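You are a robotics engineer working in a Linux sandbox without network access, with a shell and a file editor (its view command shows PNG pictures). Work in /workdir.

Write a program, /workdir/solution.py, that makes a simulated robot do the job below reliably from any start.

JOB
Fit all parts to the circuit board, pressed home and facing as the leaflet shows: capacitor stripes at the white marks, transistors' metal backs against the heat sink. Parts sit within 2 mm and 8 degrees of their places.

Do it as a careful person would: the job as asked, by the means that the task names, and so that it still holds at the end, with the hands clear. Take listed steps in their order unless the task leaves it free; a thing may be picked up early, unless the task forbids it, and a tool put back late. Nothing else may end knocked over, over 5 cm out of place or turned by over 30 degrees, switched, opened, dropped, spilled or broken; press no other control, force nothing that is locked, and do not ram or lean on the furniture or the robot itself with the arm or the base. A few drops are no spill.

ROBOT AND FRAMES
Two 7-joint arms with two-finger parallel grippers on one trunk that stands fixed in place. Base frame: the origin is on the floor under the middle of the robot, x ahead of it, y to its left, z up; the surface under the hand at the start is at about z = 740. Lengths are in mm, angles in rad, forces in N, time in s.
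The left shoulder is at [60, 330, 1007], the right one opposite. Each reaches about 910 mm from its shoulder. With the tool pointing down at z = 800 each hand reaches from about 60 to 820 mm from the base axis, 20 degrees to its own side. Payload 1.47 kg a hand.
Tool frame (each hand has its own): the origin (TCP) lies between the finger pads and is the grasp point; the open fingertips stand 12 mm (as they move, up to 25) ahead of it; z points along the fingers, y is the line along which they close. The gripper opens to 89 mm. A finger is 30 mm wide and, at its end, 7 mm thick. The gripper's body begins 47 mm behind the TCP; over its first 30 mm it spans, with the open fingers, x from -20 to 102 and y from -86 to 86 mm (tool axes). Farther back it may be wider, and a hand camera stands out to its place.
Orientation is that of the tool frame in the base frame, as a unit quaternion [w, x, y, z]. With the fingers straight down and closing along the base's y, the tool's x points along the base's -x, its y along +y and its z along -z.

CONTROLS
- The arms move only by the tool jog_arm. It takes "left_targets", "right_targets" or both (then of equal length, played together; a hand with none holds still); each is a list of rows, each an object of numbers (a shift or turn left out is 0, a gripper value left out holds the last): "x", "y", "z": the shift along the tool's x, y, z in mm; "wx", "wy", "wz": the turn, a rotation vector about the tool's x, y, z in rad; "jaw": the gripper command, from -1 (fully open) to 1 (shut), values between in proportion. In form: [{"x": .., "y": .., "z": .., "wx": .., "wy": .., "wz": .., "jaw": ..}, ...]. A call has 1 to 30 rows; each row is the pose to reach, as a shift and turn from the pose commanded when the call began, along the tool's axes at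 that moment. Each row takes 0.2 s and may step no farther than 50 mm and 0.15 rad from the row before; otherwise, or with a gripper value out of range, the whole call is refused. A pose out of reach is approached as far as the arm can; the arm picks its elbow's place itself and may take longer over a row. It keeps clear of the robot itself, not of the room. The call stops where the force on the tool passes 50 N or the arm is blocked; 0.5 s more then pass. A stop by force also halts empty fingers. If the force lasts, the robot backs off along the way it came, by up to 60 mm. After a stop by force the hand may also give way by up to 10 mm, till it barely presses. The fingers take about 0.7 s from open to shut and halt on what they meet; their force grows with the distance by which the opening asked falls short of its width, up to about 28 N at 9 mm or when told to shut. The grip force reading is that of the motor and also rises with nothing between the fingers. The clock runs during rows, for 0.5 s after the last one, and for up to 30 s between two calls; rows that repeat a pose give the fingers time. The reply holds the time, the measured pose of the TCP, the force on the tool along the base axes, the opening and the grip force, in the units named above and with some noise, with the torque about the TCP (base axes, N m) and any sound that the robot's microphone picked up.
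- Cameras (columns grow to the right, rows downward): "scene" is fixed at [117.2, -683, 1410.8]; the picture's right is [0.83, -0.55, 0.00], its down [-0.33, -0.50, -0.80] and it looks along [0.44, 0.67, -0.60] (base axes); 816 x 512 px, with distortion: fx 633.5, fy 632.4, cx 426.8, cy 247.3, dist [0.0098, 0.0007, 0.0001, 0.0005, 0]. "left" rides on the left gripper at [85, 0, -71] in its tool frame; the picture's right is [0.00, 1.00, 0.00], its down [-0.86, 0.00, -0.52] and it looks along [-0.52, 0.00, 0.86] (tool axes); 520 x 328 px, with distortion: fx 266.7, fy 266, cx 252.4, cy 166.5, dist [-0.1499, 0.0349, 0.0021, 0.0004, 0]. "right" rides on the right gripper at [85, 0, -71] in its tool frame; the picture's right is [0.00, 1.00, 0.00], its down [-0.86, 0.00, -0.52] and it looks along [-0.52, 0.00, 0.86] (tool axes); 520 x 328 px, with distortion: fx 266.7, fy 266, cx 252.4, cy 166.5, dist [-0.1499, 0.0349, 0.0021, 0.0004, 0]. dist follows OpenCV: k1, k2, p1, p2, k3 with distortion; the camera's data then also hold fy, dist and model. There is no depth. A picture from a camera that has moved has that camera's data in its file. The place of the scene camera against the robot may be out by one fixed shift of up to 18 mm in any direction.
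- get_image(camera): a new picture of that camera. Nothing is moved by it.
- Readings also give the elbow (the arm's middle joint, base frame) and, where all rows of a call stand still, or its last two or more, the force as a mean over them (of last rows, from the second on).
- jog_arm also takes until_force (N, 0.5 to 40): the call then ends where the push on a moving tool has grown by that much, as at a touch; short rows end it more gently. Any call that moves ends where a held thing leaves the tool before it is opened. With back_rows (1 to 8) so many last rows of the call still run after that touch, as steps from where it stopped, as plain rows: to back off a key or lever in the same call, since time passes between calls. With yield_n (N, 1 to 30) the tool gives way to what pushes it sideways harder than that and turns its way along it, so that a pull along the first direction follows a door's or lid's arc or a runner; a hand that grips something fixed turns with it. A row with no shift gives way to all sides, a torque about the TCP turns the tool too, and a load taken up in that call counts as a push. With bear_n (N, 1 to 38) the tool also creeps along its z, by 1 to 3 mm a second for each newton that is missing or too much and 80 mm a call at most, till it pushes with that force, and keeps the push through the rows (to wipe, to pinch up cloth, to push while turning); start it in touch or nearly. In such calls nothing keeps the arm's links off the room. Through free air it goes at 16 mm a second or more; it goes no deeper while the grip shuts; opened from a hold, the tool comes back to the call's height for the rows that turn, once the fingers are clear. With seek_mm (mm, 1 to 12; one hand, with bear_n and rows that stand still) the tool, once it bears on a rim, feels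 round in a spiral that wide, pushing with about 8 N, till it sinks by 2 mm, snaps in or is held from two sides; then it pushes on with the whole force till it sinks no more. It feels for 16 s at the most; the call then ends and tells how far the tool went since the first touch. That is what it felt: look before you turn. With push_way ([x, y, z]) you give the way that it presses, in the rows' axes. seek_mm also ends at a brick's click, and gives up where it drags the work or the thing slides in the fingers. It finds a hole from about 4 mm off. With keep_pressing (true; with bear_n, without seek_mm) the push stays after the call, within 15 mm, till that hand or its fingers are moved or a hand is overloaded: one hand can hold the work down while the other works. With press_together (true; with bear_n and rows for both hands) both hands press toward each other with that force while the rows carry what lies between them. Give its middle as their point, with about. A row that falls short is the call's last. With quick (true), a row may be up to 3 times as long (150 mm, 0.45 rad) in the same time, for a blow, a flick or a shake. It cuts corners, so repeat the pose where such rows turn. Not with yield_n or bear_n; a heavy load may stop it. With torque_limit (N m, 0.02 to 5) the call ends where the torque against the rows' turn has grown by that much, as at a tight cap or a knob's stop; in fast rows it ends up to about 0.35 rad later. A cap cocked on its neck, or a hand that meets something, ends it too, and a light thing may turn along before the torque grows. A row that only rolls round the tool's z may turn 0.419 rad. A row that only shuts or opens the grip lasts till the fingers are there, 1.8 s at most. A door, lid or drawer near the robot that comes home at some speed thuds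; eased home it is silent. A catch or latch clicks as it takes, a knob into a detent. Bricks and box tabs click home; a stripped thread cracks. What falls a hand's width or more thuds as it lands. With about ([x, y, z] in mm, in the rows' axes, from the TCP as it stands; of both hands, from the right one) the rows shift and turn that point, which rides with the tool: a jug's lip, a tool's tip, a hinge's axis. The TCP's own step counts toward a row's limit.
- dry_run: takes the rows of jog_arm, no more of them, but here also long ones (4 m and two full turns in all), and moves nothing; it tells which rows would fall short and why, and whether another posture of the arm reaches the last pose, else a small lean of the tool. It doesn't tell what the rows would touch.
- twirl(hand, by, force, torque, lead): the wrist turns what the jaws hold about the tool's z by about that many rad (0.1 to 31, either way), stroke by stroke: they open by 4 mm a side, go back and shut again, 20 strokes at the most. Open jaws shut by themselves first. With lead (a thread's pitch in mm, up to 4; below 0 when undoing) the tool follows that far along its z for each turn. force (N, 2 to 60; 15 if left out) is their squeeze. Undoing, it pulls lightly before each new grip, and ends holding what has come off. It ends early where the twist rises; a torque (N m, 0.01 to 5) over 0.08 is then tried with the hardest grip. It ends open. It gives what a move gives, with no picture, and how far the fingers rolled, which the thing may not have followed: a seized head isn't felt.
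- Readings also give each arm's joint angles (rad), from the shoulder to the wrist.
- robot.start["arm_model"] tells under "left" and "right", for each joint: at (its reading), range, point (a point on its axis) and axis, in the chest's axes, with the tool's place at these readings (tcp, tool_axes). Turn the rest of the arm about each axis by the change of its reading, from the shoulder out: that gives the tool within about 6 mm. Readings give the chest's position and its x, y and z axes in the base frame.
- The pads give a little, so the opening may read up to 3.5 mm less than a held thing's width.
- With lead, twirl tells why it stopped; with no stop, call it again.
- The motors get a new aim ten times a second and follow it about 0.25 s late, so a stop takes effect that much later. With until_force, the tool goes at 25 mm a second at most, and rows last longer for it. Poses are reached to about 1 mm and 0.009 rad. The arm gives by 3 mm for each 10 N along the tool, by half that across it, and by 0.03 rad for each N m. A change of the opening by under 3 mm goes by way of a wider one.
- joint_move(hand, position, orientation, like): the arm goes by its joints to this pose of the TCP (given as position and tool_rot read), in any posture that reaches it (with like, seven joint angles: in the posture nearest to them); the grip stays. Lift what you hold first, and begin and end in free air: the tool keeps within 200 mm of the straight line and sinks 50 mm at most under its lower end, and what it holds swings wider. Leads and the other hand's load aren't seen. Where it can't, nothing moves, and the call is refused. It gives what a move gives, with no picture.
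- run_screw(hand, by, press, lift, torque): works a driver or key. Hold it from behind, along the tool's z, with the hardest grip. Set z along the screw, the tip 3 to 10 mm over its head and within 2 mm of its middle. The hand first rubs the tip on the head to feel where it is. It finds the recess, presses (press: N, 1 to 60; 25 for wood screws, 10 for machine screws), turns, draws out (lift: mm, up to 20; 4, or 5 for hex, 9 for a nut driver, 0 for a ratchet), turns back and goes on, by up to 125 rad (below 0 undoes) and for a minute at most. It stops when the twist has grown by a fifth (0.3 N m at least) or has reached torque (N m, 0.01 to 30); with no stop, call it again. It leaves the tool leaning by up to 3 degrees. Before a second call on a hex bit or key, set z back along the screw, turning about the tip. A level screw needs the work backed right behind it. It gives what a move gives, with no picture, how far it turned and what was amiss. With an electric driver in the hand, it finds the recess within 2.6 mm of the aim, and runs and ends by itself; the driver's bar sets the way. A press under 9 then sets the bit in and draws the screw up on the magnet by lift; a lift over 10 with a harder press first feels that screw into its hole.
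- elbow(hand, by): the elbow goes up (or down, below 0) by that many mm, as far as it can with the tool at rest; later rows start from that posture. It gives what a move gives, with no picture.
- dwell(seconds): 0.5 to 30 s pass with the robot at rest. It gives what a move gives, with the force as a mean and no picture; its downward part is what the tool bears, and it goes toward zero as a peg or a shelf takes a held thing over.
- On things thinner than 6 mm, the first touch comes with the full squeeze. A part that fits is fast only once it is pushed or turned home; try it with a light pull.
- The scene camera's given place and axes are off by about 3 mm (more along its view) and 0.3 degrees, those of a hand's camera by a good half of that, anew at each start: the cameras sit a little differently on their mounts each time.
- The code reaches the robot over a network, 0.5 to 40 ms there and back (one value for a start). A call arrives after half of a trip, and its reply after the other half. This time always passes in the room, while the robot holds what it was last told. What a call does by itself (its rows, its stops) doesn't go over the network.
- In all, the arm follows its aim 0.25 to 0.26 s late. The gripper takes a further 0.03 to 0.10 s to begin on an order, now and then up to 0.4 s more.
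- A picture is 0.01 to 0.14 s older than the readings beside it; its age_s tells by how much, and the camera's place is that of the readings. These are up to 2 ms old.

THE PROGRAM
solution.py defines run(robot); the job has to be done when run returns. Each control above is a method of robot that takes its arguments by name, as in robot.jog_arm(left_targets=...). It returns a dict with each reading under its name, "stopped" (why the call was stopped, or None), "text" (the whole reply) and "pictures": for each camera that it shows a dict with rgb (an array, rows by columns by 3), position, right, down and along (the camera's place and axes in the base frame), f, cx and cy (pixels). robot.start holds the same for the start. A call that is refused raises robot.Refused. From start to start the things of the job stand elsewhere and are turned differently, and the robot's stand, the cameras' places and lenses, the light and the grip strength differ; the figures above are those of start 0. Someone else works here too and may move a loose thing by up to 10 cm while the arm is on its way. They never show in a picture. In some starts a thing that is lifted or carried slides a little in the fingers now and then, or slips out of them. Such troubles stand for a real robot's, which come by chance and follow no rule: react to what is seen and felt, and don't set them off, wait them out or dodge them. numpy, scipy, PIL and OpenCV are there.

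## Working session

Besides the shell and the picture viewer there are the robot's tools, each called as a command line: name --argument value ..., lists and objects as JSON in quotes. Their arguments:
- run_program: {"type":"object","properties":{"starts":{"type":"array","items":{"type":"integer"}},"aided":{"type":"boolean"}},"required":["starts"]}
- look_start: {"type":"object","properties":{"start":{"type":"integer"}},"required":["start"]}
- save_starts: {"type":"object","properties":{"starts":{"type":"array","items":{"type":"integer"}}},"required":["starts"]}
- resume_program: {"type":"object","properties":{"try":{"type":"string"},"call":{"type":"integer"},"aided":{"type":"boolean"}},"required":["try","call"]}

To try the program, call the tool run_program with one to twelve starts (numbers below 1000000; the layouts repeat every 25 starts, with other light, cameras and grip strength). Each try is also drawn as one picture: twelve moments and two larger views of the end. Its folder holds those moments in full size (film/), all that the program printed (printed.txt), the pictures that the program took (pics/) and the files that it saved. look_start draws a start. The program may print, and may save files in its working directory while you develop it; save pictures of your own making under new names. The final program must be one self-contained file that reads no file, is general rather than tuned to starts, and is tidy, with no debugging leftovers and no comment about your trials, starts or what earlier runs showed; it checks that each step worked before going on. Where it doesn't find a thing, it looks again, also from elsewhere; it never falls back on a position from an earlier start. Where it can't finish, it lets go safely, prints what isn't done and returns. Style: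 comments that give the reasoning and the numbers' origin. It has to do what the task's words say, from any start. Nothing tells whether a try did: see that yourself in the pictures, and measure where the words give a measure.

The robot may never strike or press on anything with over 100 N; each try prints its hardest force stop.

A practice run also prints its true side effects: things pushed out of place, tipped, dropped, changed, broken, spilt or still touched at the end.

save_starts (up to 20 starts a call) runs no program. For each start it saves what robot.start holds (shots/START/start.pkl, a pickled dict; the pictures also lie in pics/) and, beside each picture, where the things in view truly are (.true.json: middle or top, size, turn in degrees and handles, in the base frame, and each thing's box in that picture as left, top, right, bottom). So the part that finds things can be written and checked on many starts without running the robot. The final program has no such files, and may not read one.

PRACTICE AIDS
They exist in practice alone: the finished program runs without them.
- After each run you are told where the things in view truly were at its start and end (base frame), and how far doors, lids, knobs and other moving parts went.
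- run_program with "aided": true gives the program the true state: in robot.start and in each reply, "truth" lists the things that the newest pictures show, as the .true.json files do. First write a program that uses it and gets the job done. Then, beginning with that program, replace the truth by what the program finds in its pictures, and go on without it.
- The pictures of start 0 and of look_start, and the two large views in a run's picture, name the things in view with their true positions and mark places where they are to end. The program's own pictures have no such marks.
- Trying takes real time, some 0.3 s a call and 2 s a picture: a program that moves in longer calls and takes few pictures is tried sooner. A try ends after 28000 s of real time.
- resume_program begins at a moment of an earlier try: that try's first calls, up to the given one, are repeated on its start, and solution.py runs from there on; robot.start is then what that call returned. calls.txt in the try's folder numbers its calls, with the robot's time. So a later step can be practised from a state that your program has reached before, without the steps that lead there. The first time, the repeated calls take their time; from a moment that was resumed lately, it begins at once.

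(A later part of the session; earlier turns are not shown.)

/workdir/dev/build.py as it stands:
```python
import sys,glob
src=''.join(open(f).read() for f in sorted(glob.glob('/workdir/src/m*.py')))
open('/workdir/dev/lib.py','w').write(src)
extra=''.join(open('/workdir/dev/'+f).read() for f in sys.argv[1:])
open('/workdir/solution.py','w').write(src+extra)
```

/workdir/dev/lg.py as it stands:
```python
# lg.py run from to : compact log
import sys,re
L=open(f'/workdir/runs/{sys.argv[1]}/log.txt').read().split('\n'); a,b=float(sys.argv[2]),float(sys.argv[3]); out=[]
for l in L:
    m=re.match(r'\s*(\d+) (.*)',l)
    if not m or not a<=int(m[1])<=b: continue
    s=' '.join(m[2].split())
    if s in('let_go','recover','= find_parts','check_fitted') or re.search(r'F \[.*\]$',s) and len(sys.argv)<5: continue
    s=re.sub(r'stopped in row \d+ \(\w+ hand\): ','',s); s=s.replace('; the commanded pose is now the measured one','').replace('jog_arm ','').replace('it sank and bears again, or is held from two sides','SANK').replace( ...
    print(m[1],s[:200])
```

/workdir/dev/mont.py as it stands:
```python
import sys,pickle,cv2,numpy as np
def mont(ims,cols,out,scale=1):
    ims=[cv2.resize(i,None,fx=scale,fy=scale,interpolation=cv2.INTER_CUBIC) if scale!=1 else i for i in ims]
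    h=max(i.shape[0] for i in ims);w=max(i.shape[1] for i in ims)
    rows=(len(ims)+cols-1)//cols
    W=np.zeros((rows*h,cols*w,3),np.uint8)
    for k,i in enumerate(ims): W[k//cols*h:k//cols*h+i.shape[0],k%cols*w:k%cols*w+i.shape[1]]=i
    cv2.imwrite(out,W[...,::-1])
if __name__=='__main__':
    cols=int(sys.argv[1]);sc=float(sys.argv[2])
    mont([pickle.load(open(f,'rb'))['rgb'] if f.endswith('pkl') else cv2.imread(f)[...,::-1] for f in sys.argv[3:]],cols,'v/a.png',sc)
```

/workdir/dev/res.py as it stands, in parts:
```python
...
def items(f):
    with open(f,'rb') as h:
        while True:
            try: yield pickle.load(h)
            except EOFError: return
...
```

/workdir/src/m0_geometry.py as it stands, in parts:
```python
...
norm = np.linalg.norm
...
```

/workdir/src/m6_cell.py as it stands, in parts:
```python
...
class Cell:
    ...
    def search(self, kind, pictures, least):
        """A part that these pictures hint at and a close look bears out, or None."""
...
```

```bash
cd /workdir; export OMP_NUM_THREADS=1 OPENBLAS_NUM_THREADS=1; python3 dev/fin.py 020; cat dev/res.py dev/rp.py dev/ds.py
```

```text
1 [645. -89.]  tr1:1.2/4 tr2:0.6/0 tr3:0.6/1 tr4:0.6/0 he1:0.2/0 ca1:1.0/1 ca2:0.2/0 ca3:1.0/3 re1:0.0/0 ch1:0.1/0 te1:0.5/1 te2:1.1/0 ye1:0.5/0 or1:1.1/0 lo1:0.4/1
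8 [445. -39.]  tr1:0.4/1 tr2:0.4/0 tr3:1.5/4 tr4:0.4/0 he1:0.2/0 ca1:1.1/2 ca2:0.2/0 ca3:1.0/2 re1:0.0/0 ch1:0.1/0 te1:0.5/1 te2:0.5/0 ye1:0.5/0 or1:0.5/0 lo1:0.4/0
11 [490.   8.]  tr1:0.5/0 tr2:0.8/0 tr3:0.3/2 tr4:0.6/0 he1:0.2/0 ca1:0.4/0 ca2:0.7/1 ca3:3.3/108![ 3   1  -1.1]y59 re1:-- ch1:-- te1:-- te2:-- ye1:-- or1:-- lo1:--
13 [595.  11.]  tr1:0.6/0 tr2:0.6/2 tr3:0.6/0 tr4:1.2/3 he1:-- ca1:-- ca2:-- ca3:-- re1:-- ch1:-- te1:-- te2:-- ye1:-- or1:-- lo1:--
14 [545. -89.]  tr1:1.2/2 tr2:0.6/0 tr3:0.6/0 tr4:0.6/1 he1:0.2/0 ca1:1.0/2 ca2:0.2/0 ca3:0.2/0 re1:0.0/0 ch1:0.1/1 te1:0.5/0 te2:0.5/0 ye1:0.5/0 or1:0.5/0 lo1:0.4/1
15 [545. -39.]  tr1:0.6/0 tr2:0.6/0 tr3:0.6/0 tr4:5.0/1![ 2.6 -3   3 ]y0 he1:2.3/4![2  0  1.2]y0 ca1:0.2/0 ca2:0.2/1 ca3:0.2/0 re1:0.0/1 ch1:0.1/0 te1:0.5/0 te2:0.5/0 ye1:0.5/0 or1:0.5/0 lo1:0.4/0
16 [545.  61.]  tr1:0.6/0 tr2:0.6/0 tr3:0.6/0 tr4:0.6/1 he1:0.2/0 ca1:0.2/1 ca2:1.1/3 ca3:0.2/1 re1:0.0/0 ch1:0.1/1 te1:0.5/0 te2:0.5/0 ye1:0.5/0 or1:0.5/0 lo1:0.4/1
17 [545. -39.]  tr1:0.6/0 tr2:1.5/2 tr3:0.6/0 tr4:0.6/0 he1:0.2/0 ca1:1.4/3 ca2:1.1/3 ca3:0.2/0 re1:0.0/0 ch1:0.1/2 te1:0.5/1 te2:0.5/0 ye1:0.5/0 or1:0.5/0 lo1:0.4/1
18 [445. -39.]  tr1:0.6/0 tr2:0.6/2 tr3:0.6/1 tr4:0.6/0 he1:0.2/0 ca1:1.4/2 ca2:0.2/2 ca3:1.0/3 re1:0.0/1 ch1:0.1/0 te1:0.5/0 te2:0.5/0 ye1:0.5/0 or1:0.5/0 lo1:0.4/0
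19 [495.  11.]  tr1:1.2/2 tr2:1.2/3 tr3:0.6/0 tr4:0.6/1 he1:0.2/0 ca1:0.9/1 ca2:1.0/3 ca3:1.1/4 re1:0.0/0 ch1:0.1/1 te1:0.5/0 te2:0.5/0 ye1:0.5/0 or1:0.5/0 lo1:0.4/1
20 [545. -39.]  tr1:0.6/0 tr2:0.6/0 tr3:0.6/0 tr4:0.6/2 he1:0.2/0 ca1:1.0/4 ca2:0.2/2 ca3:1.0/0 re1:0.0/0 ch1:1.0/0 te1:1.1/1 te2:1.1/0 ye1:0.5/0 or1:1.1/0 lo1:0.4/1
21 [545.  61.]  tr1:0.6/0 tr2:0.6/0 tr3:0.6/1 tr4:0.6/0 he1:0.2/0 ca1:0.2/0 ca2:0.2/2 ca3:1.0/1 re1:0.0/1 ch1:0.1/0 te1:0.5/0 te2:0.5/0 ye1:0.5/0 or1:0.5/0 lo1:0.4/1
import sys,pickle,base64,os,glob
# res.py TRY tag [count]: builds solution.py for resume_program
def items(f):
    with open(f,'rb') as h:
        while True:
            try: yield pickle.load(h)
            except EOFError: return
if __name__=='__main__':
    S=[s for s in items(f'/workdir/runs/{sys.argv[1]}/states.pkl') if s['tag']==sys.argv[2]][0]
    os.system('python3 /workdir/dev/build.py x_dev.py')
    open('/workdir/solution.py','a').write(f"STATE={base64.b64encode(pickle.dumps(S))!r}\nSTOP_AFTER={int(sys.argv[3]) if len(sys.argv)>3 else 99}\n")
    print('call',S['n'])
# replays the fits of a run: Run('012_start18').fits, .views(f), .sheet([...])
from ds import *
from res import items
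from PIL import Image
import lib
class Run:
    def __init__(s,name):
        s.name=name; s.dir='/workdir/runs/'+name; s.P={p['n']:p for p in items(s.dir+'/pics.pkl')}; s.fits=list(items(s.dir+'/fits.pkl')); s.c={}
        s.last={p['side']:p for p in s.P.values()}
        files=sorted(glob.glob(s.dir+'/pics/*.png'),key=lambda f:int(f.split('/')[-1].split('_')[0])); s.files={int(f.split('/')[-1].split('_')[0]):f for f in files}
        s.files=dict(zip(sorted(s.P),[s.files[n] for n in sorted(s.files) if n>0]))
    def pic(s,n):
        if n not in s.c:
            x=s.P[n]; a=A(); l=s.last[x['side']]; a.side=x['side']; a.base,a.mount,a.balance=l['base'],l['mount'],l['balance']
            p=Picture.__new__(Picture); p.arm=a; p.shot=x['shot']; p.rgb=np.array(Image.open(s.files[n]).convert('RGB')); p.hands=x['hands']; p.tool=x['tool']; p.n=n
            axes=Rotation.from_matrix(np.c_[p.shot["right"],p.shot["down"],p.shot["along"]]); p.reported=pose(axes.as_matrix(),p.shot['position']); s.c[n]=p
        return s.c[n]
    def views(s,f): return [View(s.pic(n),*a,**k) for n,a,k in f['views']]
    def rows(s,fs,n=200,T=None,raw=False):
        out=[]
        for f in fs:
            V=s.views(f); k=KINDS[f['kind']]; P=f['pose'] if T is None else T
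            if 'inspect' in f['stage']: V=refine(k,P,V,(2,2))[1]
            ims=[overlay(k,P,v,n,e) for e in ((False,True) if raw else (True,)) for v in V]
            ims+=[np.zeros((n,n,3),np.uint8)]*((8 if raw else 4)-len(ims)); r=np.hstack(ims).copy()
            cv2.putText(r,f"{s.name[4:]} {f['now']} {f['t']:.0f} {f['text'][:11]}",(2,12),0,0.42,(255,255,255),1); out.append(r)
        return out
def save(rows,cols=1,f='/tmp/o.png'):
    rows=list(rows)+[np.zeros_like(rows[0])]*(-len(rows)%cols)
    Image.fromarray(np.vstack([np.hstack(rows[i:i+cols]) for i in range(0,len(rows),cols)])).save(f)
if __name__=='__main__':
    # rp.py run t1,t2,.. [size] [raw]
    r=Run(sys.argv[1]); ts=[float(t) for t in sys.argv[2].split(',')]
    save(r.rows([f for f in r.fits if any(abs(f['t']-t)<1.5 for t in ts) and f['now'].startswith(f['kind'])],int(sys.argv[3]) if len(sys.argv)>3 else 260,raw=len(sys.argv)>4))
import sys,pickle,time,glob; sys.path.insert(0,'/workdir/dev')
from lib import *
from mont import mont
np.set_printoptions(suppress=True,precision=1,linewidth=170)
class A:
    def set_frames(s,b,m): s.base,s.mount=b,m
def load(f):
    d=pickle.load(open(f,'rb')); arms={}
    for s,(b,m) in d['frames'].items(): a=A(); a.base,a.mount,a.side=b,m,s; a.balance=np.zeros(3); arms[s]=a
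    def mk(ps):
        o=[]
        for x in ps:
            p=Picture.__new__(Picture); p.arm=arms[x['side']]; p.shot=x['shot']; p.rgb=p.shot['rgb']; p.hands=x['hands']; p.tool=x['tool']
            axes=Rotation.from_matrix(np.c_[p.shot["right"],p.shot["down"],p.shot["along"]]); p.reported=pose(axes.as_matrix(),p.shot['position']); o.append(p)
        return o
    d['cal']=mk(d['cal']); d['sur']=mk(d['sur']); d['close']=[(t,mk(ps)) for t,ps in d['close']]; d['arms']=arms; d['b0'][2]=770.
    import os
    if os.path.exists(f+'.fr'): fr=pickle.load(open(f+'.fr','rb'))
    else:
        for s,a in arms.items(): calibrate(a,[p for p in d['cal'] if p.arm is a])
        fr={s:(a.base,a.mount) for s,a in arms.items()}; pickle.dump(fr,open(f+'.fr','wb'))
    for s,a in arms.items(): a.set_frames(*fr[s])
    for p in d['cal']+d['sur']+[p for _,ps in d['close'] for p in ps]: p.hands=placed(inv(p.arm.base)@d['frames'][p.arm.side][0],p.hands)
    for s,a in arms.items(): a.balance=colour_balance([p for p in d['sur'] if p.arm is a])
    return d
FILES=sorted(glob.glob('/workdir/runs/0*/data.pkl'))
NAMES={'power transistor':'transistor','heat sink':'heat sink','capacitor':'capacitor','relay':'relay','choke coil':'choke','screw terminal':'terminal','yellow blade fuse':'yellow fuse','orange blade fuse':'orange fuse','logic card':'logic card'}
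KINDS={k.name:k for k in kinds_in_order()}
def err(kind,T,t,b0):
    c=(kind.corners.max(0)+kind.corners.min(0))/2; best=None
    for W in kind.ways:
        R=(T@W)[:3,:3]@turn(-np.pi/2*Z)
        e=(np.degrees(np.arctan2(R[1,0],R[0,0]))-t['yaw']+180)%360-180,np.degrees(np.arccos(np.clip(R[2,2],-1,1)))-t['tilt']
        if best is None or abs(e[0])<abs(best[0]): best=e
    return apply(T,c)+b0-t['centre'],np.array(best)
def overlay(kind,T,view,n=200,edges=True):
    im=(255*(np.clip(view.rgb,0,255)/255)**0.75).astype(np.uint8); s=n/im.shape[0]; im=cv2.resize(im,(n,n),interpolation=cv2.INTER_CUBIC)
    if edges:
        e=visible_edges(kind,T,view); u,v,_=view.project(e[:,:3],T)
        for a,b in zip(u,v): 
            i,j=int((a+.5)*s),int((b+.5)*s)
            if 0<=i<n and 0<=j<n: im[j,i]=(0,255,255) if kind.name in('logic card','orange fuse','choke','yellow fuse','heat sink') else (255,0,0) if kind.name=='terminal' else (0,255,0)
    return im
```

```bash
cd /workdir; export OMP_NUM_THREADS=1 OPENBLAS_NUM_THREADS=1; python3 dev/lg.py 020_start15 330 470 all | cut -c1-170; echo ...; python3 dev/lg.py 020_start15 890 1010 all | cut -c1-170; echo ...;  python3 dev/lg.py 020_start15 1300 1480 all | cut -c1-170; python3 - <<'EOF'
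import sys; sys.path.insert(0,'/workdir/dev')
from res import items
last=None
for p in items('/workdir/runs/020_start15/pics.pkl'):
    for t in p['truth']:
        if 'trans' in t['name'] and abs(t['centre'][1]+94)<10 and abs(t['centre'][0]-585)<10:
            s=(t['centre'],t['yaw'],t['tilt'])
            if s!=last: print(p['n'],p['now'],p['stage'],s)
            last=s
EOF
```

```text
333 locate transistor q1.63 c1.49[0.4 2 1.8] o0.57 lead129 d[0.5 -0.6 -0.7] 4.1deg ERR[0.2 -0.5 -0.6] yaw-2 tilt1(3)
333 there q1.55 c1.45[0.4 2 1.8] o0.54 lead0 d[0.3 -0.4 -0.3] 2.7deg
333 fill ######## transistor4 cpu 67 real 682 call 183
333 look_at transistor [-6 277 8] z[-0.06 0.03 1 ]
349 locate heat sink q1.72 c2.43[2.6 2.4 2.4] o0.60 lead485 d[0.4 0.1 -0.8] 0.2deg ERR[-0.6 0.1 0.1] yaw0 tilt1(0)
349 locate transistor q1.46 c0.95[-0.1 1.4 1.4] o0.51 lead211 d[0.2 -0.3 -0.9] 1.5deg ERR[-0.2 -0.4 0.5] yaw0 tilt3(0)
349 pick_up left w5.0 cost0.7 z[0 -0 -1] y[1 0 0] tip[0 -0 8.5] lean3
359 st True q1.19 c1.31[1.3] o0.41 lead0
364 close_on width 4.6 of 5.0 off [-0.8 -0.3 0.3]
368 inspect left
382 fit_in_hand q1.35 c0.93[1.9 1 0.1 0.5] o0.47 lead215 d[-1.5 -0.3 -0.6] 6.9deg w4.9 y[1 0 -0]
382 inspect ERR[-1.1 -0.9 1.6] yaw-2 tilt5(41)
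382 press_home left lean7
386 #210 joint_move left F [-0.3, -0.8, 0.6] w 4.6 [-39.8 227.8 72.6]
388 #211 joint_move left F [-0.4, -0.1, 0.2] w 4.6 [-39.2 219.6 107.8]
391 #212 joint_move left F [0.3, 0.5, 0.6] w 4.6 [38.6 -54.6 52.6]
393 #213 left F [-1.3, -0.2, 0.1] w 4.6 [37.9 -52.1 13.6]
394 #214 left F [-0.2, -0.4, 0.8] w 4.6 [39.1 -55.4 10.3]
396 #215 left F [-0.5, -0.2, 1.1] w 4.6 [39.2 -55.3 10.3] FORCE
402 #216 left F [-1.5, 0.3, 1.0] M [-0.02, 0.01, 0.0] 12 seek w 4.6 [40.9 -56.4 9.2] SANK
405 #217 left F [0.6, 1.3, 9.2] M [-0.01, 0.04, 0.01] 11 w 4.6 [40.9 -56.3 9 ]
407 #218 left F [-1.4, 1.4, 17.3] M [-0.02, 0.12, 0.05] 18 w 5.3 [40.7 -56.1 7.5]
409 #219 left F [0.3, 0.0, 23.4] M [-0.09, 0.02, 0.04] 25 w 5.3 [40.7 -56.2 6 ]
411 #220 left F [-2.0, -0.1, 30.7] M [0.28, 0.09, 0.03] 32 w 5.0 [40.5 -56 -3.9]
413 #221 left F [-0.2, 0.9, 1.0] w 5.0 [40.5 -55.9 -4 ] FORCE
414 #222 left F [0.4, -0.1, 0.2] w 5.0 [40.5 -56.1 -3.8] FORCE
414 press_home True [2.1 -2.1 -3.8] 0.6deg
418 press_on
422 #225 joint_move left F [-0.4, 0.2, -0.6] w 12.7 [37.5 -56.3 97.1]
423 #226 left F [-0.9, 0.7, 0.9] w 0.0 [37.5 -56.3 97.1]
426 #227 left F [-0.1, 0.1, 3.9] w 0.0 [36.7 -57 54.4]
427 #228 left F [0.1, 0.3, -0.1] w 0.0 [37.3 -56.4 53.9] FORCE
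428 #229 left F [-1.6, 2.0, 9.8] M [0.08, 0.02, 0.02] 11 w 0.0 [37.9 -56.5 53.3]
430 #230 left F [-2.2, 0.3, 16.1] M [0.07, -0.02, 0.01] 18 w 0.0 [37.6 -56.2 52.6]
432 #231 left F [-1.4, 1.8, 24.6] M [0.07, -0.04, 0.0] 25 w 0.0 [37.3 -55.6 51.3]
434 #232 left F [-1.3, 0.5, 30.1] M [0.06, -0.1, -0.04] 32 w 0.0 [36.9 -56 50.1]
435 #233 left F [0.6, 0.3, -0.1] w 0.0 [30.7 -51.2 75.4]
450 locate transistor q1.81 c1.52[0.9 2.2 1 ] o0.63 lead176 d[2.1 -2.4 0.6] 3.4deg ERR[-0.2 0.5 0.6] yaw-1 tilt3(0)
450 there q1.08 c0.92[0.1 1.3 1 ] o0.38 lead0 d[0.3 0.3 -0.6] 5.3deg
450 fill ######## heat sink1 cpu 75 real 917 call 240
450 look_at heat sink [64 250 12] z[-0.01 -0 1 ]
465 locate terminal q1.67 c1.80[2 1.4 1.9] o0.59 lead49 d[-0 -0 2.3] 178.2deg ERR[-0 0.4 1 ] yaw-0 tilt-1(90)
465 locate heat sink q1.64 c2.42[2.4 2.4 2.5] o0.57 lead572 d[-0.2 -0 0.3] 0.5deg ERR[-0.8 0.1 0.4] yaw0 tilt0(0)
465 pick_up left w19.4 cost1.6 z[0 -0 -1] y[-1 -0 0] tip[0 0 28.6] lean0
470 st True q0.94 c2.36[2.4] o0.33 lead0
...
893 inspect right
913 fit_in_hand q1.58 c2.44[2.4 2.7 1.8 2.4] o0.55 lead375 d[2.4 -1.1 1.3] 0.5deg w20.6 y[-1 -0 0.01]
913 inspect ERR[1.7 0.4 -0.1] yaw0 tilt1(58)
913 press_home right lean0
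917 #503 joint_move right F [0.2, -0.9, -0.9] w 20.3 [-39.3 -220.5 85.5]
920 #504 joint_move right F [0.1, -0.6, -0.5] w 20.3 [52.5 0.1 52 ]
922 #505 right F [0.6, 0.1, -0.7] w 20.3 [51.7 0.4 25.2] FORCE
923 #506 right F [0.8, -0.5, -0.1] w 20.3 [51.8 0.4 24.9] FORCE
926 #507 right F [0.4, 0.7, -1.7] w 20.3 [51.6 0.2 33 ]
927 #508 right F [-0.2, 0.4, -0.7] w 20.3 [51.6 -1.2 51.9]
927 press_home False [-0.4 -1.2 51.9] 0.1deg
927 inspect right
943 fit_in_hand q1.59 c2.30[2.5 2.5 1.4 2.3] o0.56 lead240 d[-0.9 0.1 3.1] 0.2deg w20.6 y[-1 -0 0.01]
943 inspect ERR[0.6 -1.5 0.3] yaw0 tilt0(54)
943 press_home right lean0
947 #519 joint_move right F [-0.2, 1.6, -1.7] w 20.3 [-38.8 -221.1 83.1]
950 #520 joint_move DROP [array([53., 0., 10])] [88.8, 0.0] stopped (right hand): the held thing left the tool; the comm
950 SETBACK it slipped out of the fingers
959 search heat sink 4 pictures 0.9
959 found heat sink [97 -12 0] q1.8 ERR[0.2 -0.8 0.2] yaw-0 tilt-1(122)
959 look_at heat sink [97 -12 0] z[0.85 -0 -0.52]
972 locate heat sink q1.71 c2.14[2.5 1.2 2.4] o0.60 lead287 d[-0.2 -0.1 0.2] 0.3deg ERR[0 -0.9 0.4] yaw-0 tilt-0(122)
972 pick_up right w37.6 cost9.7 z[0.7 0.7 0 ] y[0 -0 1] tip[-10.4 -61.3 18.8] lean53
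980 st True q1.98 c2.62[2.6] o0.69 lead0
986 close_on width 37.9 of 37.6 off [-0.2 1.1 -0.2]
989 inspect right
1003 fit_in_hand q1.69 c2.36[2.7 2.1 2.4 2 ] o0.59 lead1222 d[-8.9 2.1 5.7] 9.1deg w38.2 y[-0 0.01 1 ]
1003 inspect ERR[0.6 -0.2 0.1] yaw-0 tilt-0(29)
1003 hand_over from right w19.4 cost4.2 z[0 -0 -1] y[-1 -0 0] tip[0 0 28.6] at [-10 -263 57]
...
1303 fit_in_hand q1.56 c1.91[2.4 1.8 2.1 1.3] o0.55 lead1420 d[1.8 0.8 -0.2] 0.8deg w38.4 y[0.01 0.01 1 ]
1303 inspect ERR[1.2 0.2 0.6] yaw0 tilt-0(132)
1303 hand_over from right w19.4 cost4.2 z[0 -0 -1] y[-1 -0 0] tip[0 0 28.6] at [-13 -264 58]
1322 close_on width 20.2 of 19.4 off [-0.8 -1.3 0.5]
1332 inspect left
1347 fit_in_hand q1.53 c2.22[2.3 2.4 1.1 2.5] o0.53 lead421 d[-1.1 -1.5 0.5] 0.2deg w20.5 y[-1 0 -0]
1347 inspect ERR[-0.2 -1.7 1.5] yaw0 tilt0(58)
1347 press_home left lean0
1351 #744 joint_move left F [0.6, 0.1, -1.0] w 20.2 [-54.1 18.5 82 ]
1352 #745 joint_move left F [1.0, 1.0, -2.1] w 20.2 [52 -0.2 52.1]
1355 #746 left F [-0.6, 0.7, -1.1] w 20.2 [53.4 -0.3 24.2] FORCE
1356 #747 left F [-0.7, -0.2, -2.0] w 20.2 [52.7 -0.5 22.5] FORCE
1358 #748 left F [0.1, 0.4, -1.7] w 20.2 [52.2 -0.3 30.9]
1360 #749 left F [0.2, -0.1, -1.0] w 20.2 [52.3 -0.5 51.3]
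1360 press_home False [0.3 -0.5 51.3] 0.3deg
1360 inspect left
1375 fit_in_hand q1.44 c2.53[2.1 2.7 2.3 2.5] o0.50 lead655 d[0.6 0.1 -0.2] 4.3deg w20.5 y[-1 -0.01 -0 ]
1375 inspect ERR[-1.1 -1.2 1 ] yaw0 tilt0(63)
1375 press_home left lean4
1379 #760 joint_move left F [-0.1, -0.2, -1.0] w 20.2 [-16.9 133.7 87.7]
1381 #761 joint_move left F [-0.4, -0.3, -1.7] w 20.2 [13.8 79.4 85 ]
1383 #762 joint_move left F [-0.2, -0.1, -2.0] w 20.2 [51.9 -5.4 121.4]
1385 #763 joint_move left F [-0.5, -0.1, -1.4] w 20.2 [51.8 -0.3 53 ]
1387 #764 left F [0.8, 0.1, -2.3] w 20.2 [53.3 1.2 13.1]
1388 #765 left F [2.5, 0.2, -3.0] w 20.2 [52.5 0.1 10.7]
1390 #766 left F [0.6, -0.6, -1.9] w 20.2 [52.7 -0.4 9.2] FORCE
1407 #767 left F [2.7, -3.2, 6.8] M [0.03, -0.07, 0.07] 12 seek w 20.2 [52.7 1.1 3.8]
1409 #768 left F [0.7, -1.4, 7.7] M [-0.02, 0.05, 0.08] 11 w 20.2 [52.6 0.9 3.6]
1411 #769 left F [-0.9, -0.8, 16.3] M [-0.05, 0.15, 0.08] 18 w 20.2 [52.8 0.9 3.2]
1413 #770 left F [-1.7, 0.4, 22.7] M [0.04, 0.27, 0.02] 25 w 20.2 [52.4 0.5 -1.3]
1415 #771 left F [-0.6, 0.3, 29.8] M [-0.06, 0.39, 0.01] 32 w 20.2 [52.4 0.2 -1.6]
1417 #772 left F [1.7, 1.1, -0.5] w 20.2 [52.2 0.2 -1.5] FORCE
1418 #773 left F [2.2, -0.4, -3.0] w 20.2 [52.2 0.3 -1.4] FORCE
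1418 press_home True [0.2 0.3 -1.4] 2.9deg
1423 press_on
1424 #776 joint_move left F [-1.1, 0.0, 0.0] w 28.5 [51.4 1.6 112.6]
1426 #777 left F [0.1, 0.0, -0.4] w 0.1 [51.1 1.5 111.7]
1428 #778 left F [-0.3, 1.6, 2.4] w 0.1 [51.9 1.9 67.6]
1429 #779 left F [0.2, 0.4, 1.8] w 0.1 [52 2 67.7] FORCE
1431 #780 left F [-0.6, 1.0, 9.7] M [-0.09, 0.06, -0.04] 11 w 0.1 [52.1 1.9 67.3]
1433 #781 left F [-1.7, 0.2, 17.1] M [-0.08, 0.08, 0.04] 18 w 0.1 [52 2.1 66.8]
1435 #782 left F [-2.4, 1.2, 24.8] M [0.06, 0.13, 0.02] 25 w 0.1 [50.8 2 65.9]
1436 #783 left F [-1.3, -0.4, 30.0] M [0.09, 0.13, -0.02] 32 w 0.1 [49.7 1.4 65 ]
1438 #784 left F [0.0, -1.1, -0.2] w 0.1 [46 6.2 90.5] heard: snap
1452 locate heat sink q1.76 c2.36[2.5 2.2 2.5] o0.62 lead390 d[2.2 0.1 1.2] 1.8deg ERR[0.1 0 0 ] yaw0 tilt-2(4)
1452 there q0.86 c1.90[1.5 2.3 1.6] o0.30 lead0 d[0.4 -0.1 0.3] 2.1deg
1452 fill ######## capacitor1 cpu 168 real 2755 call 791
1452 look_at capacitor [150 -225 -18] z[1 -0.03 -0.01]
1468 locate capacitor q1.80 c2.45[2.4 2.5 2.3] o0.63 lead273 d[0.6 -0.3 -0.5] 0.9deg ERR[0.1 -0.8 -0.4] yaw0 tilt1(90)
1468 pick_up right w26.0 cost19.5 z[0.9 0 0.3] y[0 -1 -0] tip[-2.9 -0 24.5] lean18
1478 st True q1.41 c2.44[2.4] o0.49 lead0
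236 transistor4 ['fill', 'check_fitted'] ([586.0, -96.0, 778.0], -90.0, 0)
787 heat sink1 ['fill', 'check_fitted'] ([585.0, -96.0, 778.0], -90.0, 1)
861 capacitor1 ['fill', 'check_fitted'] ([585.0, -96.0, 779.0], -90.0, 1)
1031 relay1 ['fill', 'check_fitted'] ([586.0, -96.0, 780.0], -90.0, 1)
1471 orange fuse1 ['fill', 'check_fitted'] ([586.0, -96.0, 781.0], -90.0, 1)
```

```bash
cd /workdir; tail -5 runs/020_start13/calls.txt; dmesg 2>/dev/null | tail -5; cat /sys/fs/cgroup/memory.max /sys/fs/cgroup/memory.events 2>/dev/null; unset OMP_NUM_THREADS; nproc
```

```text
253 453.2 s get_image
254 456.5 s joint_move
255 459.0 s joint_move
256 460.1 s jog_arm
257 462.7 s joint_move
2
```

```bash
cd /workdir; export OMP_NUM_THREADS=1 OPENBLAS_NUM_THREADS=1; python3 dev/pr.py 020 trans heat | sed 's/([0-9]*s [-0-9,]*)//g' | cut -c1-150
```

```text
== 020_start1
164 trans1 r8: F@10.7 seek12@2.9SNAPsank True [-1 1.4 2.9] 0.6deg
239 trans2 l13: F@9.7 seek12@1.3SNAPsank True [1.2 1.2 1.3] 1.8deg
472 trans3 r18: F@9. seek12@6.2 F@6.4 False [-2.5 -0 52.8] 2.3deg
519 trans3 r10: F@9. seek12@1.SNAPsank True [-1.1 -0.1 1 ] 0.5deg
581 trans4 r1: F@7.3 seek12@1.2SNAPsank True [-0.5 0.7 1.2] 0.2deg
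689 heat 1 r1: F@8.2 seek12@1.2sank b11@0.4SNAP True [-1.4 4.3 0.4] 1.2deg
== 020_start11
135 trans1 l1: F@7.3 seek12@1.1SNAPsank True [ 0.4 -1.2 1.1] 0.5deg
202 trans2 l1: F@11.3 seek12@3.SNAPsank True [ 0 -1.2 3 ] 0.7deg
318 trans3 l32: F@8.6 seek12@0.7SNAPsank True [-0.3 -1.7 0.7] 1.2deg
390 trans4 l2: F@9. seek12@1.1SNAPsank True [-0.4 -0.4 1.1] 0.6deg
605 heat 1 r1: F@7.7 seek12@1.7SNAPsank True [0.3 0.7 1.7] 0.6deg
== 020_start13
156 trans1 l1: F@11. seek12@2.4SNAPsank True [-0.2 -0.7 2.4] 0.3deg
230 trans2 l5: F@9.7 seek12@2.2SNAPsank True [ 0.2 -0.3 2.2] 0.9deg
299 trans3 l1: F@9.3 seek12@3.SNAPsank True [ 0.2 -0.5 3 ] 0.7deg
381 trans4 l6: F@10. seek12@2.3SNAPsank True [ 0.1 -0.4 2.3] 0.1deg
== 020_start14
160 trans1 l0: F@8.4 seek12@0.6SNAPsank True [0.3 1.4 0.6] 1.8deg
240 trans2 l4: F@9. seek12@0.8SNAPsank True [0.4 0.9 0.8] 0.6deg
319 trans3 l4: F@8.9 seek12@7.3 F@7.8 False [ 1.9 -0.7 52.6] 1.5deg
371 trans3 l1: F@7.3 seek12@-0.3SNAPsank True [ 0.4 1.3 -0.3] 0.2deg
456 trans4 l16: F@9.3 seek12@1.3SNAPsank True [0 0.4 1.3] 0.7deg
569 heat 1 r1: F@4.8 seek12@-2.2sank b11@-3.3SNAP True [-0.7 -2 -3.3] 0.5deg
== 020_start15
146 trans1 l4: F@9.6 seek12@3.9SNAPsank True [-0.3 0.1 3.9] 0.5deg
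216 trans2 l0: F@7.3 seek12@1.5SNAPsank True [ 0.1 -0.7 1.5] 0.2deg
302 trans3 l5: F@8.1 seek12@2.4SNAPsank True [ 0.1 -0.3 2.4] 0.4deg
382 trans4 l7: F@10.3 seek12@9.2sank b11@9. b18@7.5 b25@6. b32@-3.9 F@-4. F@-3.8 True [ 2.1 -2.1 -3.8] 0.6deg
585 heat 1 r0: F@27.6 F@27.3 False [ 0.6 1.1 52.5] 0.2deg
611 heat 1 r1: F@25.6 F@25.2 False [ 0.5 -0.5 51.3] 0.3deg
793 heat 1 l0: F@25. F@22.7 False [ 0.2 0.3 52.4] 0.3deg
913 heat 1 r0: F@25.2 F@24.9 False [-0.4 -1.2 51.9] 0.1deg
1040 heat 1 l1: F@25.9 F@25.7 False [-1.1 0.7 53.2] 0.2deg
1071 heat 1 l1: F@24.7 F@22.5 False [-0.6 -1.2 53.1] 0.3deg
1103 heat 1 l3: F@21.2 False [ 0.6 -1.2 50.7] 0.4deg
1219 heat 1 l1: F@25.5 F@25.5 False [-0.7 -0 52.2] 0.4deg
1347 heat 1 l0: F@24.2 F@22.5 False [ 0.3 -0.5 51.3] 0.3deg
1375 heat 1 l4: F@9.2 seek12@3.8 b11@3.6 b18@3.2 b25@-1.3 b32@-1.6 F@-1.5 F@-1.4 True [ 0.2 0.3 -1.4] 2.9deg
== 020_start16
179 trans1 l2: F@8.1 seek12@1.8SNAPsank True [0.9 0.4 1.8] 0.5deg
258 trans2 l2: F@8.2 seek12@0.2SNAPsank True [1 0.5 0.2] 0.4deg
333 trans3 l2: F@8.8 seek12@0.8SNAPsank True [ 0.8 -0.1 0.8] 0.4deg
395 trans4 l5: F@7.3 seek12@2.SNAPsank True [ 0.9 -0.1 2 ] 0.8deg
467 heat 1 l0: F@25.8 F@11.2 seek12@1.8SNAPsank True [0.9 0.4 1.8] 0.2deg
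== 020_start17
146 trans1 l3: F@9.4 seek12@1.4SNAPsank True [-1.1 1.6 1.4] 1.0deg
220 trans2 l2: F@8.4 seek12@1.3SNAPsank True [-0.8 1.8 1.3] 1.5deg
306 trans3 l2: F@8.8 seek12@0.5SNAPsank True [-0.2 1.6 0.5] 1.7deg
385 trans4 l3: F@8.2 seek12@0.3SNAPsank True [-0.3 0.4 0.3] 0.8deg
459 heat 1 l1: F@9.5 seek12@2.SNAPsank True [-1 0.8 2 ] 0.3deg
== 020_start18
145 trans1 l1: F@8.8 seek12@0.9SNAPsank True [0.2 0.8 0.9] 0.3deg
216 trans2 l1: F@10.3 seek12@2.3SNAPsank True [-0.1 1.2 2.3] 0.5deg
295 trans3 l5: F@9.2 seek12@1.9SNAPsank True [0.1 1.2 1.9] 0.3deg
510 trans4 r0: F@8.7 seek12@1.3SNAPsank True [ 0.5 -1.1 1.3] 0.2deg
628 heat 1 r1: F@10.4 seek12@4.SNAPsank True [0.5 0.5 4 ] 0.9deg
== 020_start19
159 trans1 l9: F@8.1 seek12@2.9SNAPsank True [ 0.7 -0.8 2.9] 0.5deg
225 trans2 l9: F@9.3 seek12@1.2SNAPsank True [ 1.5 -0.8 1.2] 0.3deg
292 trans3 l2: F@8.2 seek12@8. False [ 7.1 4.4 52.7] 0.2deg
332 trans3 l3: F@7.1 seek12@0.8SNAPsank True [ 0.9 -0.4 0.8] 0.6deg
407 trans4 l2: F@9.3 seek12@1.2SNAPsank True [0.7 0.4 1.2] 0.2deg
601 heat 1 r1: F@9.6 seek12@1.3SNAPsank True [-0.4 2.3 1.3] 0.9deg
== 020_start20
162 trans1 l0: F@9.4 seek12@1.5SNAPsank True [-1 -0.1 1.5] 0.1deg
231 trans2 l0: F@9.8 seek12@1.7SNAPsank True [-0.7 0.5 1.7] 1.4deg
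311 trans3 l3: F@9.5 seek12@1.5SNAPsank True [-1.4 -0.3 1.5] 0.9deg
386 trans4 l4: F@10.1 seek12@2.5SNAPsank True [-0.4 -0.5 2.5] 0.5deg
453 heat 1 l1: F@8.7 seek12@2.5SNAPsank True [-1.2 0.8 2.5] 0.9deg
== 020_start21
164 trans1 l0: F@8.9 seek12@0.9SNAPsank True [-0.1 1 0.9] 0.3deg
232 trans2 l5: F@10.2 seek12@9.4 False [-9.7 -9.2 52.4] 0.4deg
276 trans2 l1: F@9.3 seek12@0.9SNAPsank True [-0.2 0.7 0.9] 0.4deg
345 trans3 l2: F@4.9 seek12@-0.6SNAPsank True [ 0.2 0.5 -0.6] 0.5deg
410 trans4 l5: F@8.3 seek12@0.4SNAPsank True [0.1 0.8 0.4] 0.5deg
477 heat 1 l0: F@6.7 seek12@-1.4SNAPsank True [-0.4 0.9 -1.4] 0.3deg
== 020_start8
147 trans1 l4: F@5.6 seek12@-0.1SNAPsank True [ 0.4 0.8 -0.1] 0.3deg
217 trans2 l1: F@6.4 seek12@0.1SNAPsank True [0.8 0.9 0.1] 0.3deg
293 trans3 l8: F@7.1 seek12@2.1SNAPsank True [ 0.5 -0.5 2.1] 0.5deg
372 trans4 l0: F@7.9 seek12@1.8SNAPsank True [ 0.4 -0.1 1.8] 0.4deg
446 heat 1 l0: F@7. seek12@-0.1SNAPsank True [-0 0.3 -0.1] 0.6deg
```

```bash
cd /workdir; export OMP_NUM_THREADS=1 OPENBLAS_NUM_THREADS=1; python3 dev/pr.py 020 capac relay choke termi yello orang logic | sed 's/([0-9]*s [-0-9,]*)//g' > /tmp/pr.txt; grep -c SNAPsank /tmp/pr.txt; grep -v SNAPsank /tmp/pr.txt | cut -c1-130; grep -h "seek" runs/020_start{19,21,14,1}/log.txt | grep -v snap | grep -v "sank" | cut -c1-260 | head
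```

```text
73
== 020_start1
889 capac2 l1: F@6.2 seek12@4.7 False [-1.1 4 52.6] 1.5deg
1094 relay1 r1: F@19.9 seek12@14.2sank b11@14.1 b18@11.9SNAP True [-1.2 -0 1.4] 3.1deg
1581 yello1 r0: F@19.3 seek12@13.9sank b11@13.6 b18@9.8SNAP True [-0.6 0.6 -0.7] 0.9deg
1834 logic1 l0: F@15.6 seek12@10.2sank b11@10.2 b18@10.2 b25@10.1 b32@10. F@10.1 F@10.2 True [0.8 0.7 1.7] 2.6deg
== 020_start11
1292 capac3 l1: F@7.1 seek12@7. False [-2.1 0.7 52 ] 0.3deg
1344 capac3 l0: F@6.9 seek12@5.9 F@5.9 F@6. True [-5.4 -3.4 6 ] 3.9deg
1826 capac3 r0: F@5. seek12@2.9 False [ 1.1 -1 51.7] 0.4deg
1873 capac3 r25: F@5.5 seek12@2.8 False [-0.4 -2.5 52.5] 0.4deg
2001 relay1 l1: F@19. seek12@18.9 False [-2.8 1.3 51.5] 0.2deg
2050 relay1 l0: F@22. seek12@22. False [ 0.1 0.7 51.9] 0.3deg
2101 relay1 l0: F@22. seek12@21.8 False [ 1.2 1.3 52.7] 0.2deg
2152 relay1 l1: F@21.6 seek12@21.4 False [-2.8 0.1 51.6] 0.5deg
2250 relay1 l1: F@20.5 seek12@20.4 False [-0.8 0.6 52.2] 0.4deg
2302 relay1 l1: F@19.2 seek12@19.1 False [ 0.4 0.4 52.4] 0.7deg
2354 relay1 l1: F@20.1 seek12@19.7 False [ 1 2.9 53.1] 0.4deg
2490 relay1 l3: F@19.8 seek12@19.5 False [ 0.3 1.5 51.9] 0.4deg
2540 relay1 l3: F@20.6 seek12@20.4 False [ 1.3 1.9 53.5] 0.2deg
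2586 relay1 l3: F@20.3 seek12@20.2 False [ 2.7 3.2 52.9] 0.3deg
2635 relay1 l4: F@20.6 seek12@20.7 False [-2.1 0.3 51.6] 0.2deg
2734 relay1 l2: F@21.6 seek12@21.4 False [-0.4 1.7 51.2] 0.1deg
2787 relay1 l2: F@21.1 seek12@21. False [-2 1.7 52.3] 0.4deg
2834 relay1 l2: F@21.2 seek12@21. False [-2.9 -0 52.2] 0.5deg
== 020_start13
== 020_start14
827 capac2 l0: F@7.6 seek12@2.2sank b11@1.7 b18@0.1SNAP True [0.3 1.2 0.1] 4.1deg
984 relay1 r1: F@16.7 seek12@11.9sank b11@11.8 b18@8.3SNAP True [-0.1 -1.1 -2.2] 1.9deg
1431 yello1 l32: F@20.6 seek12@15.4sank b11@15.6 b18@11.6SNAP True [0.5 0.8 1.1] 3.6deg
1663 logic1 l1: F@16.3 seek12@10.sank b11@10. b18@10.1 b25@9.8 b32@9.8 F@10. F@10.1 True [0.1 1.9 1.6] 5.5deg
== 020_start15
1842 relay1 r15: F@16.4 seek12@13.7sank b11@13.6 b18@9.5SNAP True [ 1.6 0.8 -1 ] 0.9deg
2617 orang1 r0: F@19.2 seek12@8.4sank b11@8.2 b18@8.3 b25@2.4 b32@2.4 F@2.5 F@2.6 True [-1.4 -0.4 -7.9] 2.8deg
2714 logic1 l0: F@15.8 seek12@10.4 b11@10.1 b18@9.8 b25@9.5 b32@9.2 F@9.4 F@9.4 True [0.1 0.6 0.9] 3.0deg
== 020_start16
583 capac1 l0: F@7.3 seek12@0.3sank b11@-0.6SNAP True [ 0.2 1.6 -0.6] 0.7deg
709 capac2 l13: F@8.2 seek12@0.6sank b11@0.3SNAP True [ 0.2 -1.7 0.3] 1.3deg
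948 relay1 l3: F@19.2 seek12@13.7sank b11@13.8 b18@13.5 b25@10.4SNAP True [ 1.2 0.5 -0.1] 1.7deg
1433 yello1 r0: F@20.2 seek12@13.1sank b11@11.1SNAP True [-2.5 0.1 0.6] 0.8deg
1565 orang1 l1: F@17.7 seek12@11.1sank b11@10.3SNAP True [ 2.2 0.3 -0.2] 1.3deg
== 020_start17
532 capac1 r1: F@8.9 seek12@7.sank b11@7. b18@6.9 b25@1.6SNAP True [ 0.1 -1.9 1.6] 3.3deg
848 relay1 r1: F@20. seek12@14.2 b11@11.9SNAP True [ 0.7 -1.9 1.4] 1.4deg
1445 orang1 l0: F@18.6 seek12@10.6sank b11@9.4SNAP True [ 0.1 1.2 -1.1] 0.6deg
== 020_start18
1149 relay1 r2: F@20.9 seek12@15.8sank b11@15.7 b18@11.8SNAP True [ 0 -1.8 1.3] 1.3deg
1622 yello1 r1: F@19.6 seek12@14.2sank b11@12.3 b18@10.3SNAP True [ 1.5 -1.5 -0.2] 0.4deg
1835 logic1 l0: F@15.9 seek12@10.sank b11@9.9 b18@9.9 b25@9.9 b32@9.9 F@10.1 F@10. True [-0.1 0.6 1.5] 3.8deg
== 020_start19
682 capac1 r2: F@7.3 seek12@3.9sank b11@3.5 b18@0.4SNAP True [-1.4 0.7 0.4] 4.0deg
806 capac2 l0: F@6.3 seek12@-0.6sank b11@-1.7SNAP True [ 0 2.4 -1.7] 1.6deg
1015 relay1 l0: F@22.5 seek12@16.9sank b11@16.8 b18@13.7SNAP True [0.7 2.1 3.2] 1.8deg
== 020_start20
888 relay1 r0: F@17.1 seek12@13.2 b11@13. b18@10.5SNAP True [ 0.5 -1.3 0 ] 1.7deg
1335 yello1 l28: F@20.4 seek12@11.1 b11@9.8SNAP True [ 0.6 0.7 -0.7] 2.9deg
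1616 logic1 l0: F@16.2 seek12@9.7sank b11@9.8 b18@9.8 b25@9.8 b32@9.9 F@10.2 F@10.2 True [-1 -0.3 1.7] 4.4deg
== 020_start21
605 capac1 r14: F@5.2 seek12@0.2 b11@0. b18@-5.3SNAP True [ 0.2 -0.4 -5.3] 3.2deg
1668 logic1 l0: F@14.9 seek12@8.9sank b11@8.9 b18@9. b25@8.9 b32@8.9 F@9.1 F@9.2 True [-0.5 0.7 0.7] 4.7deg
== 020_start8
946 relay1 l16: F@17.7 seek12@14.9sank b11@14.9 b18@14.6 b25@11.8SNAP True [0.3 0.3 1.3] 3.5deg
1602 logic1 l1: F@16. seek12@10.5sank b11@10.4 b18@10.4 b25@10.4 b32@10.3 F@10.4 F@10.5 True [0.1 0.7 2 ] 3.4deg
   311    #178 jog_arm left F [0.0, 1.2, 7.8] M [-0.01, 0.06, 0.02] 12 seek w 5.0 [ 47.  -14.1   8. ] 
   256    #139 jog_arm left F [-0.1, -1.4, 7.2] M [-0.03, 0.0, 0.02] 12 seek w 4.6 [31.6  7.4  9.4] 
   634    #342 jog_arm right F [0.8, -0.3, 10.1] M [0.01, 0.03, -0.15] 12 seek w 24.8 [-1.3 77.9  0.2] 
   349    #182 jog_arm left F [-12.2, -7.2, 11.3] M [-0.3, 0.46, 0.01] 12 seek w 5.3 [ 40.2 -19.4   7.3] 
   499    #276 jog_arm right F [-2.2, -8.4, 10.2] M [-0.48, 0.1, -0.01] 12 seek w 4.7 [ 36.6 -19.2   6.2] 
   917    #497 jog_arm left F [-1.6, -2.5, 7.4] M [-0.06, 0.1, -0.04] 12 seek w 24.4 [-1.4 40.4  4.7] 
```

```bash
cd /workdir; export OMP_NUM_THREADS=1 OPENBLAS_NUM_THREADS=1; cat > dev/sn.py <<'EOF'
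# sn.py TRY: fills without exactly one snap; check_fitted offsets
import sys,re,glob,numpy as np
D=[]
for f in sorted(glob.glob(f'/workdir/runs/{sys.argv[1]}_*/log.txt')):
    S={}; now=None; st=''
    for l in open(f):
        s=' '.join(l.split()); m=re.search(r'#### ([a-z ]+\d)',s)
        if m: now=m[1]; S[now]=[]
        if re.match(r'\d+ (press_on|press_home|check_fitted|look_at|pick_up|inspect|search)',s): st=s.split()[1]
        if 'heard' in s and 'snap' in s: S[now].append(st)
        if st=='check_fitted':
            m=re.search(r'(locate|there).* q(\S+) .* d\[(.*?)\] (\S+)deg',s)
            if m: D.append((m[1],float(m[2]),np.array(m[3].split(),float),float(m[4]),f.split('/')[3],now))
    print(f.split('/')[3],{k:v for k,v in S.items() if v!=['press_home']})
for w in('locate','there'):
    E=[d for d in D if d[0]==w]; n=np.array([np.linalg.norm(d[2]) for d in E]); print(w,len(E),np.percentile(n,[50,90,95,99]).round(1))
    for d in E:
        if np.linalg.norm(d[2])>1.7 or d[1]<1.0 or 8<d[3]<172: print('  ',d[4:],d[1],d[2],d[3])
EOF
python3 dev/sn.py 020
```

```text
020_start1 {'logic card1': ['press_on']}
020_start11 {'capacitor3': ['press_home', 'press_on', 'press_home'], 'relay1': []}
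020_start13 {'heat sink1': []}
020_start14 {'logic card1': ['press_on']}
020_start15 {'transistor4': [], 'heat sink1': ['press_on'], 'orange fuse1': ['press_on'], 'logic card1': ['press_on']}
020_start16 {}
020_start17 {}
020_start18 {'logic card1': ['press_on']}
020_start19 {}
020_start20 {'logic card1': ['press_on']}
020_start21 {'logic card1': ['press_on']}
020_start8 {'logic card1': ['press_on']}
locate 167 [1.  1.8 2.3 5.5]
   ('020_start1', 'transistor2') 1.35 [1.  0.8 0.4] 8.5
   ('020_start1', 'transistor3') 1.38 [1.1 0.5 0.1] 9.1
   ('020_start1', 'transistor4') 1.53 [0.8 0.5 0.2] 9.4
   ('020_start11', 'capacitor1') 1.89 [-1.7 -1.   0.2] 3.1
   ('020_start11', 'capacitor2') 1.73 [-1.3 -1.3 -0.1] 2.6
   ('020_start11', 'capacitor3') 1.7 [-5.2 -1.6  0.2] 4.3
   ('020_start11', 'capacitor3') 1.61 [-5.2 -1.5  0.3] 4.0
   ('020_start11', 'capacitor3') 1.71 [-4.9 -2.9 -0.1] 1.1
   ('020_start11', 'capacitor3') 1.65 [-4.8 -2.9  0.2] 3.4
   ('020_start11', 'capacitor3') 1.61 [-4.7 -2.6  0.7] 0.7
   ('020_start11', 'capacitor3') 1.71 [-4.7 -2.8  0.5] 4.2
   ('020_start13', 'transistor4') 1.65 [0.2 0.9 0.4] 8.1
   ('020_start15', 'transistor4') 1.81 [ 2.1 -2.4  0.6] 3.4
   ('020_start15', 'heat sink1') 1.76 [2.2 0.1 1.2] 1.8
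   ('020_start15', 'orange fuse1') 1.72 [1.3 0.5 0. ] 8.5
   ('020_start16', 'terminal1') 0.88 [-0.2 -0.5  0.4] 0.5
   ('020_start16', 'orange fuse1') 0.82 [-0.1 -0.2  1. ] 2.1
   ('020_start17', 'transistor2') 1.29 [0.  1.1 1.4] 7.0
   ('020_start17', 'transistor3') 1.46 [1.  1.4 0.5] 3.0
   ('020_start17', 'transistor4') 1.33 [ 1.2 -1.   0.9] 4.2
   ('020_start17', 'choke1') 1.34 [ 1.1 -0.8  1.1] 0.2
   ('020_start18', 'transistor3') 1.61 [ 1.2 -0.7  1.1] 3.0
   ('020_start18', 'capacitor3') 1.5 [-0.2  1.   1.6] 3.9
   ('020_start18', 'choke1') 1.37 [0.3 0.9 1.7] 179.0
   ('020_start19', 'transistor1') 1.5 [-0.9 -0.7  1.3] 4.5
   ('020_start19', 'transistor2') 1.59 [ 0.7 -0.9  0.5] 8.6
   ('020_start19', 'transistor3') 1.2 [ 0.6  0.2 -0.7] 9.7
   ('020_start20', 'yellow fuse1') 1.28 [-2.1  0.1  1.2] 179.5
   ('020_start21', 'choke1') 1.16 [-0.2  0.  -0.1] 8.8
   ('020_start21', 'yellow fuse1') 1.32 [ 1.5 -0.7 -0.6] 179.7
there 167 [0.5 0.9 1.2 1.3]
   ('020_start1', 'terminal2') 0.98 [0.2 0.4 1.2] 0.5
   ('020_start11', 'capacitor3') 0.4 [-0.4 -0.   0.1] 4.3
   ('020_start11', 'capacitor3') 0.51 [-0.1 -0.1 -0.2] 6.2
   ('020_start11', 'capacitor3') 0.41 [-0.  -0.4 -0.1] 3.4
   ('020_start11', 'capacitor3') 0.52 [-0.1  0.3 -0.1] 1.0
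   ('020_start11', 'capacitor3') 0.46 [-0.1 -0.2 -0.3] 1.6
   ('020_start11', 'capacitor3') 0.63 [-0.3 -0.2 -0.1] 1.5
   ('020_start14', 'terminal1') 0.87 [ 0.4 -0.   0.7] 0.5
   ('020_start15', 'heat sink1') 0.86 [ 0.4 -0.1  0.3] 2.1
   ('020_start16', 'capacitor2') 0.93 [-0.1 -0.3  0.3] 3.2
   ('020_start16', 'terminal1') 0.87 [-0.2 -0.4  0.4] 0.5
   ('020_start16', 'orange fuse1') 0.82 [-0.1 -0.1  0.9] 2.1
   ('020_start19', 'capacitor3') 0.98 [ 0.1 -0.   0.1] 2.9
   ('020_start21', 'terminal1') 0.98 [0.  0.1 0.4] 0.2
```

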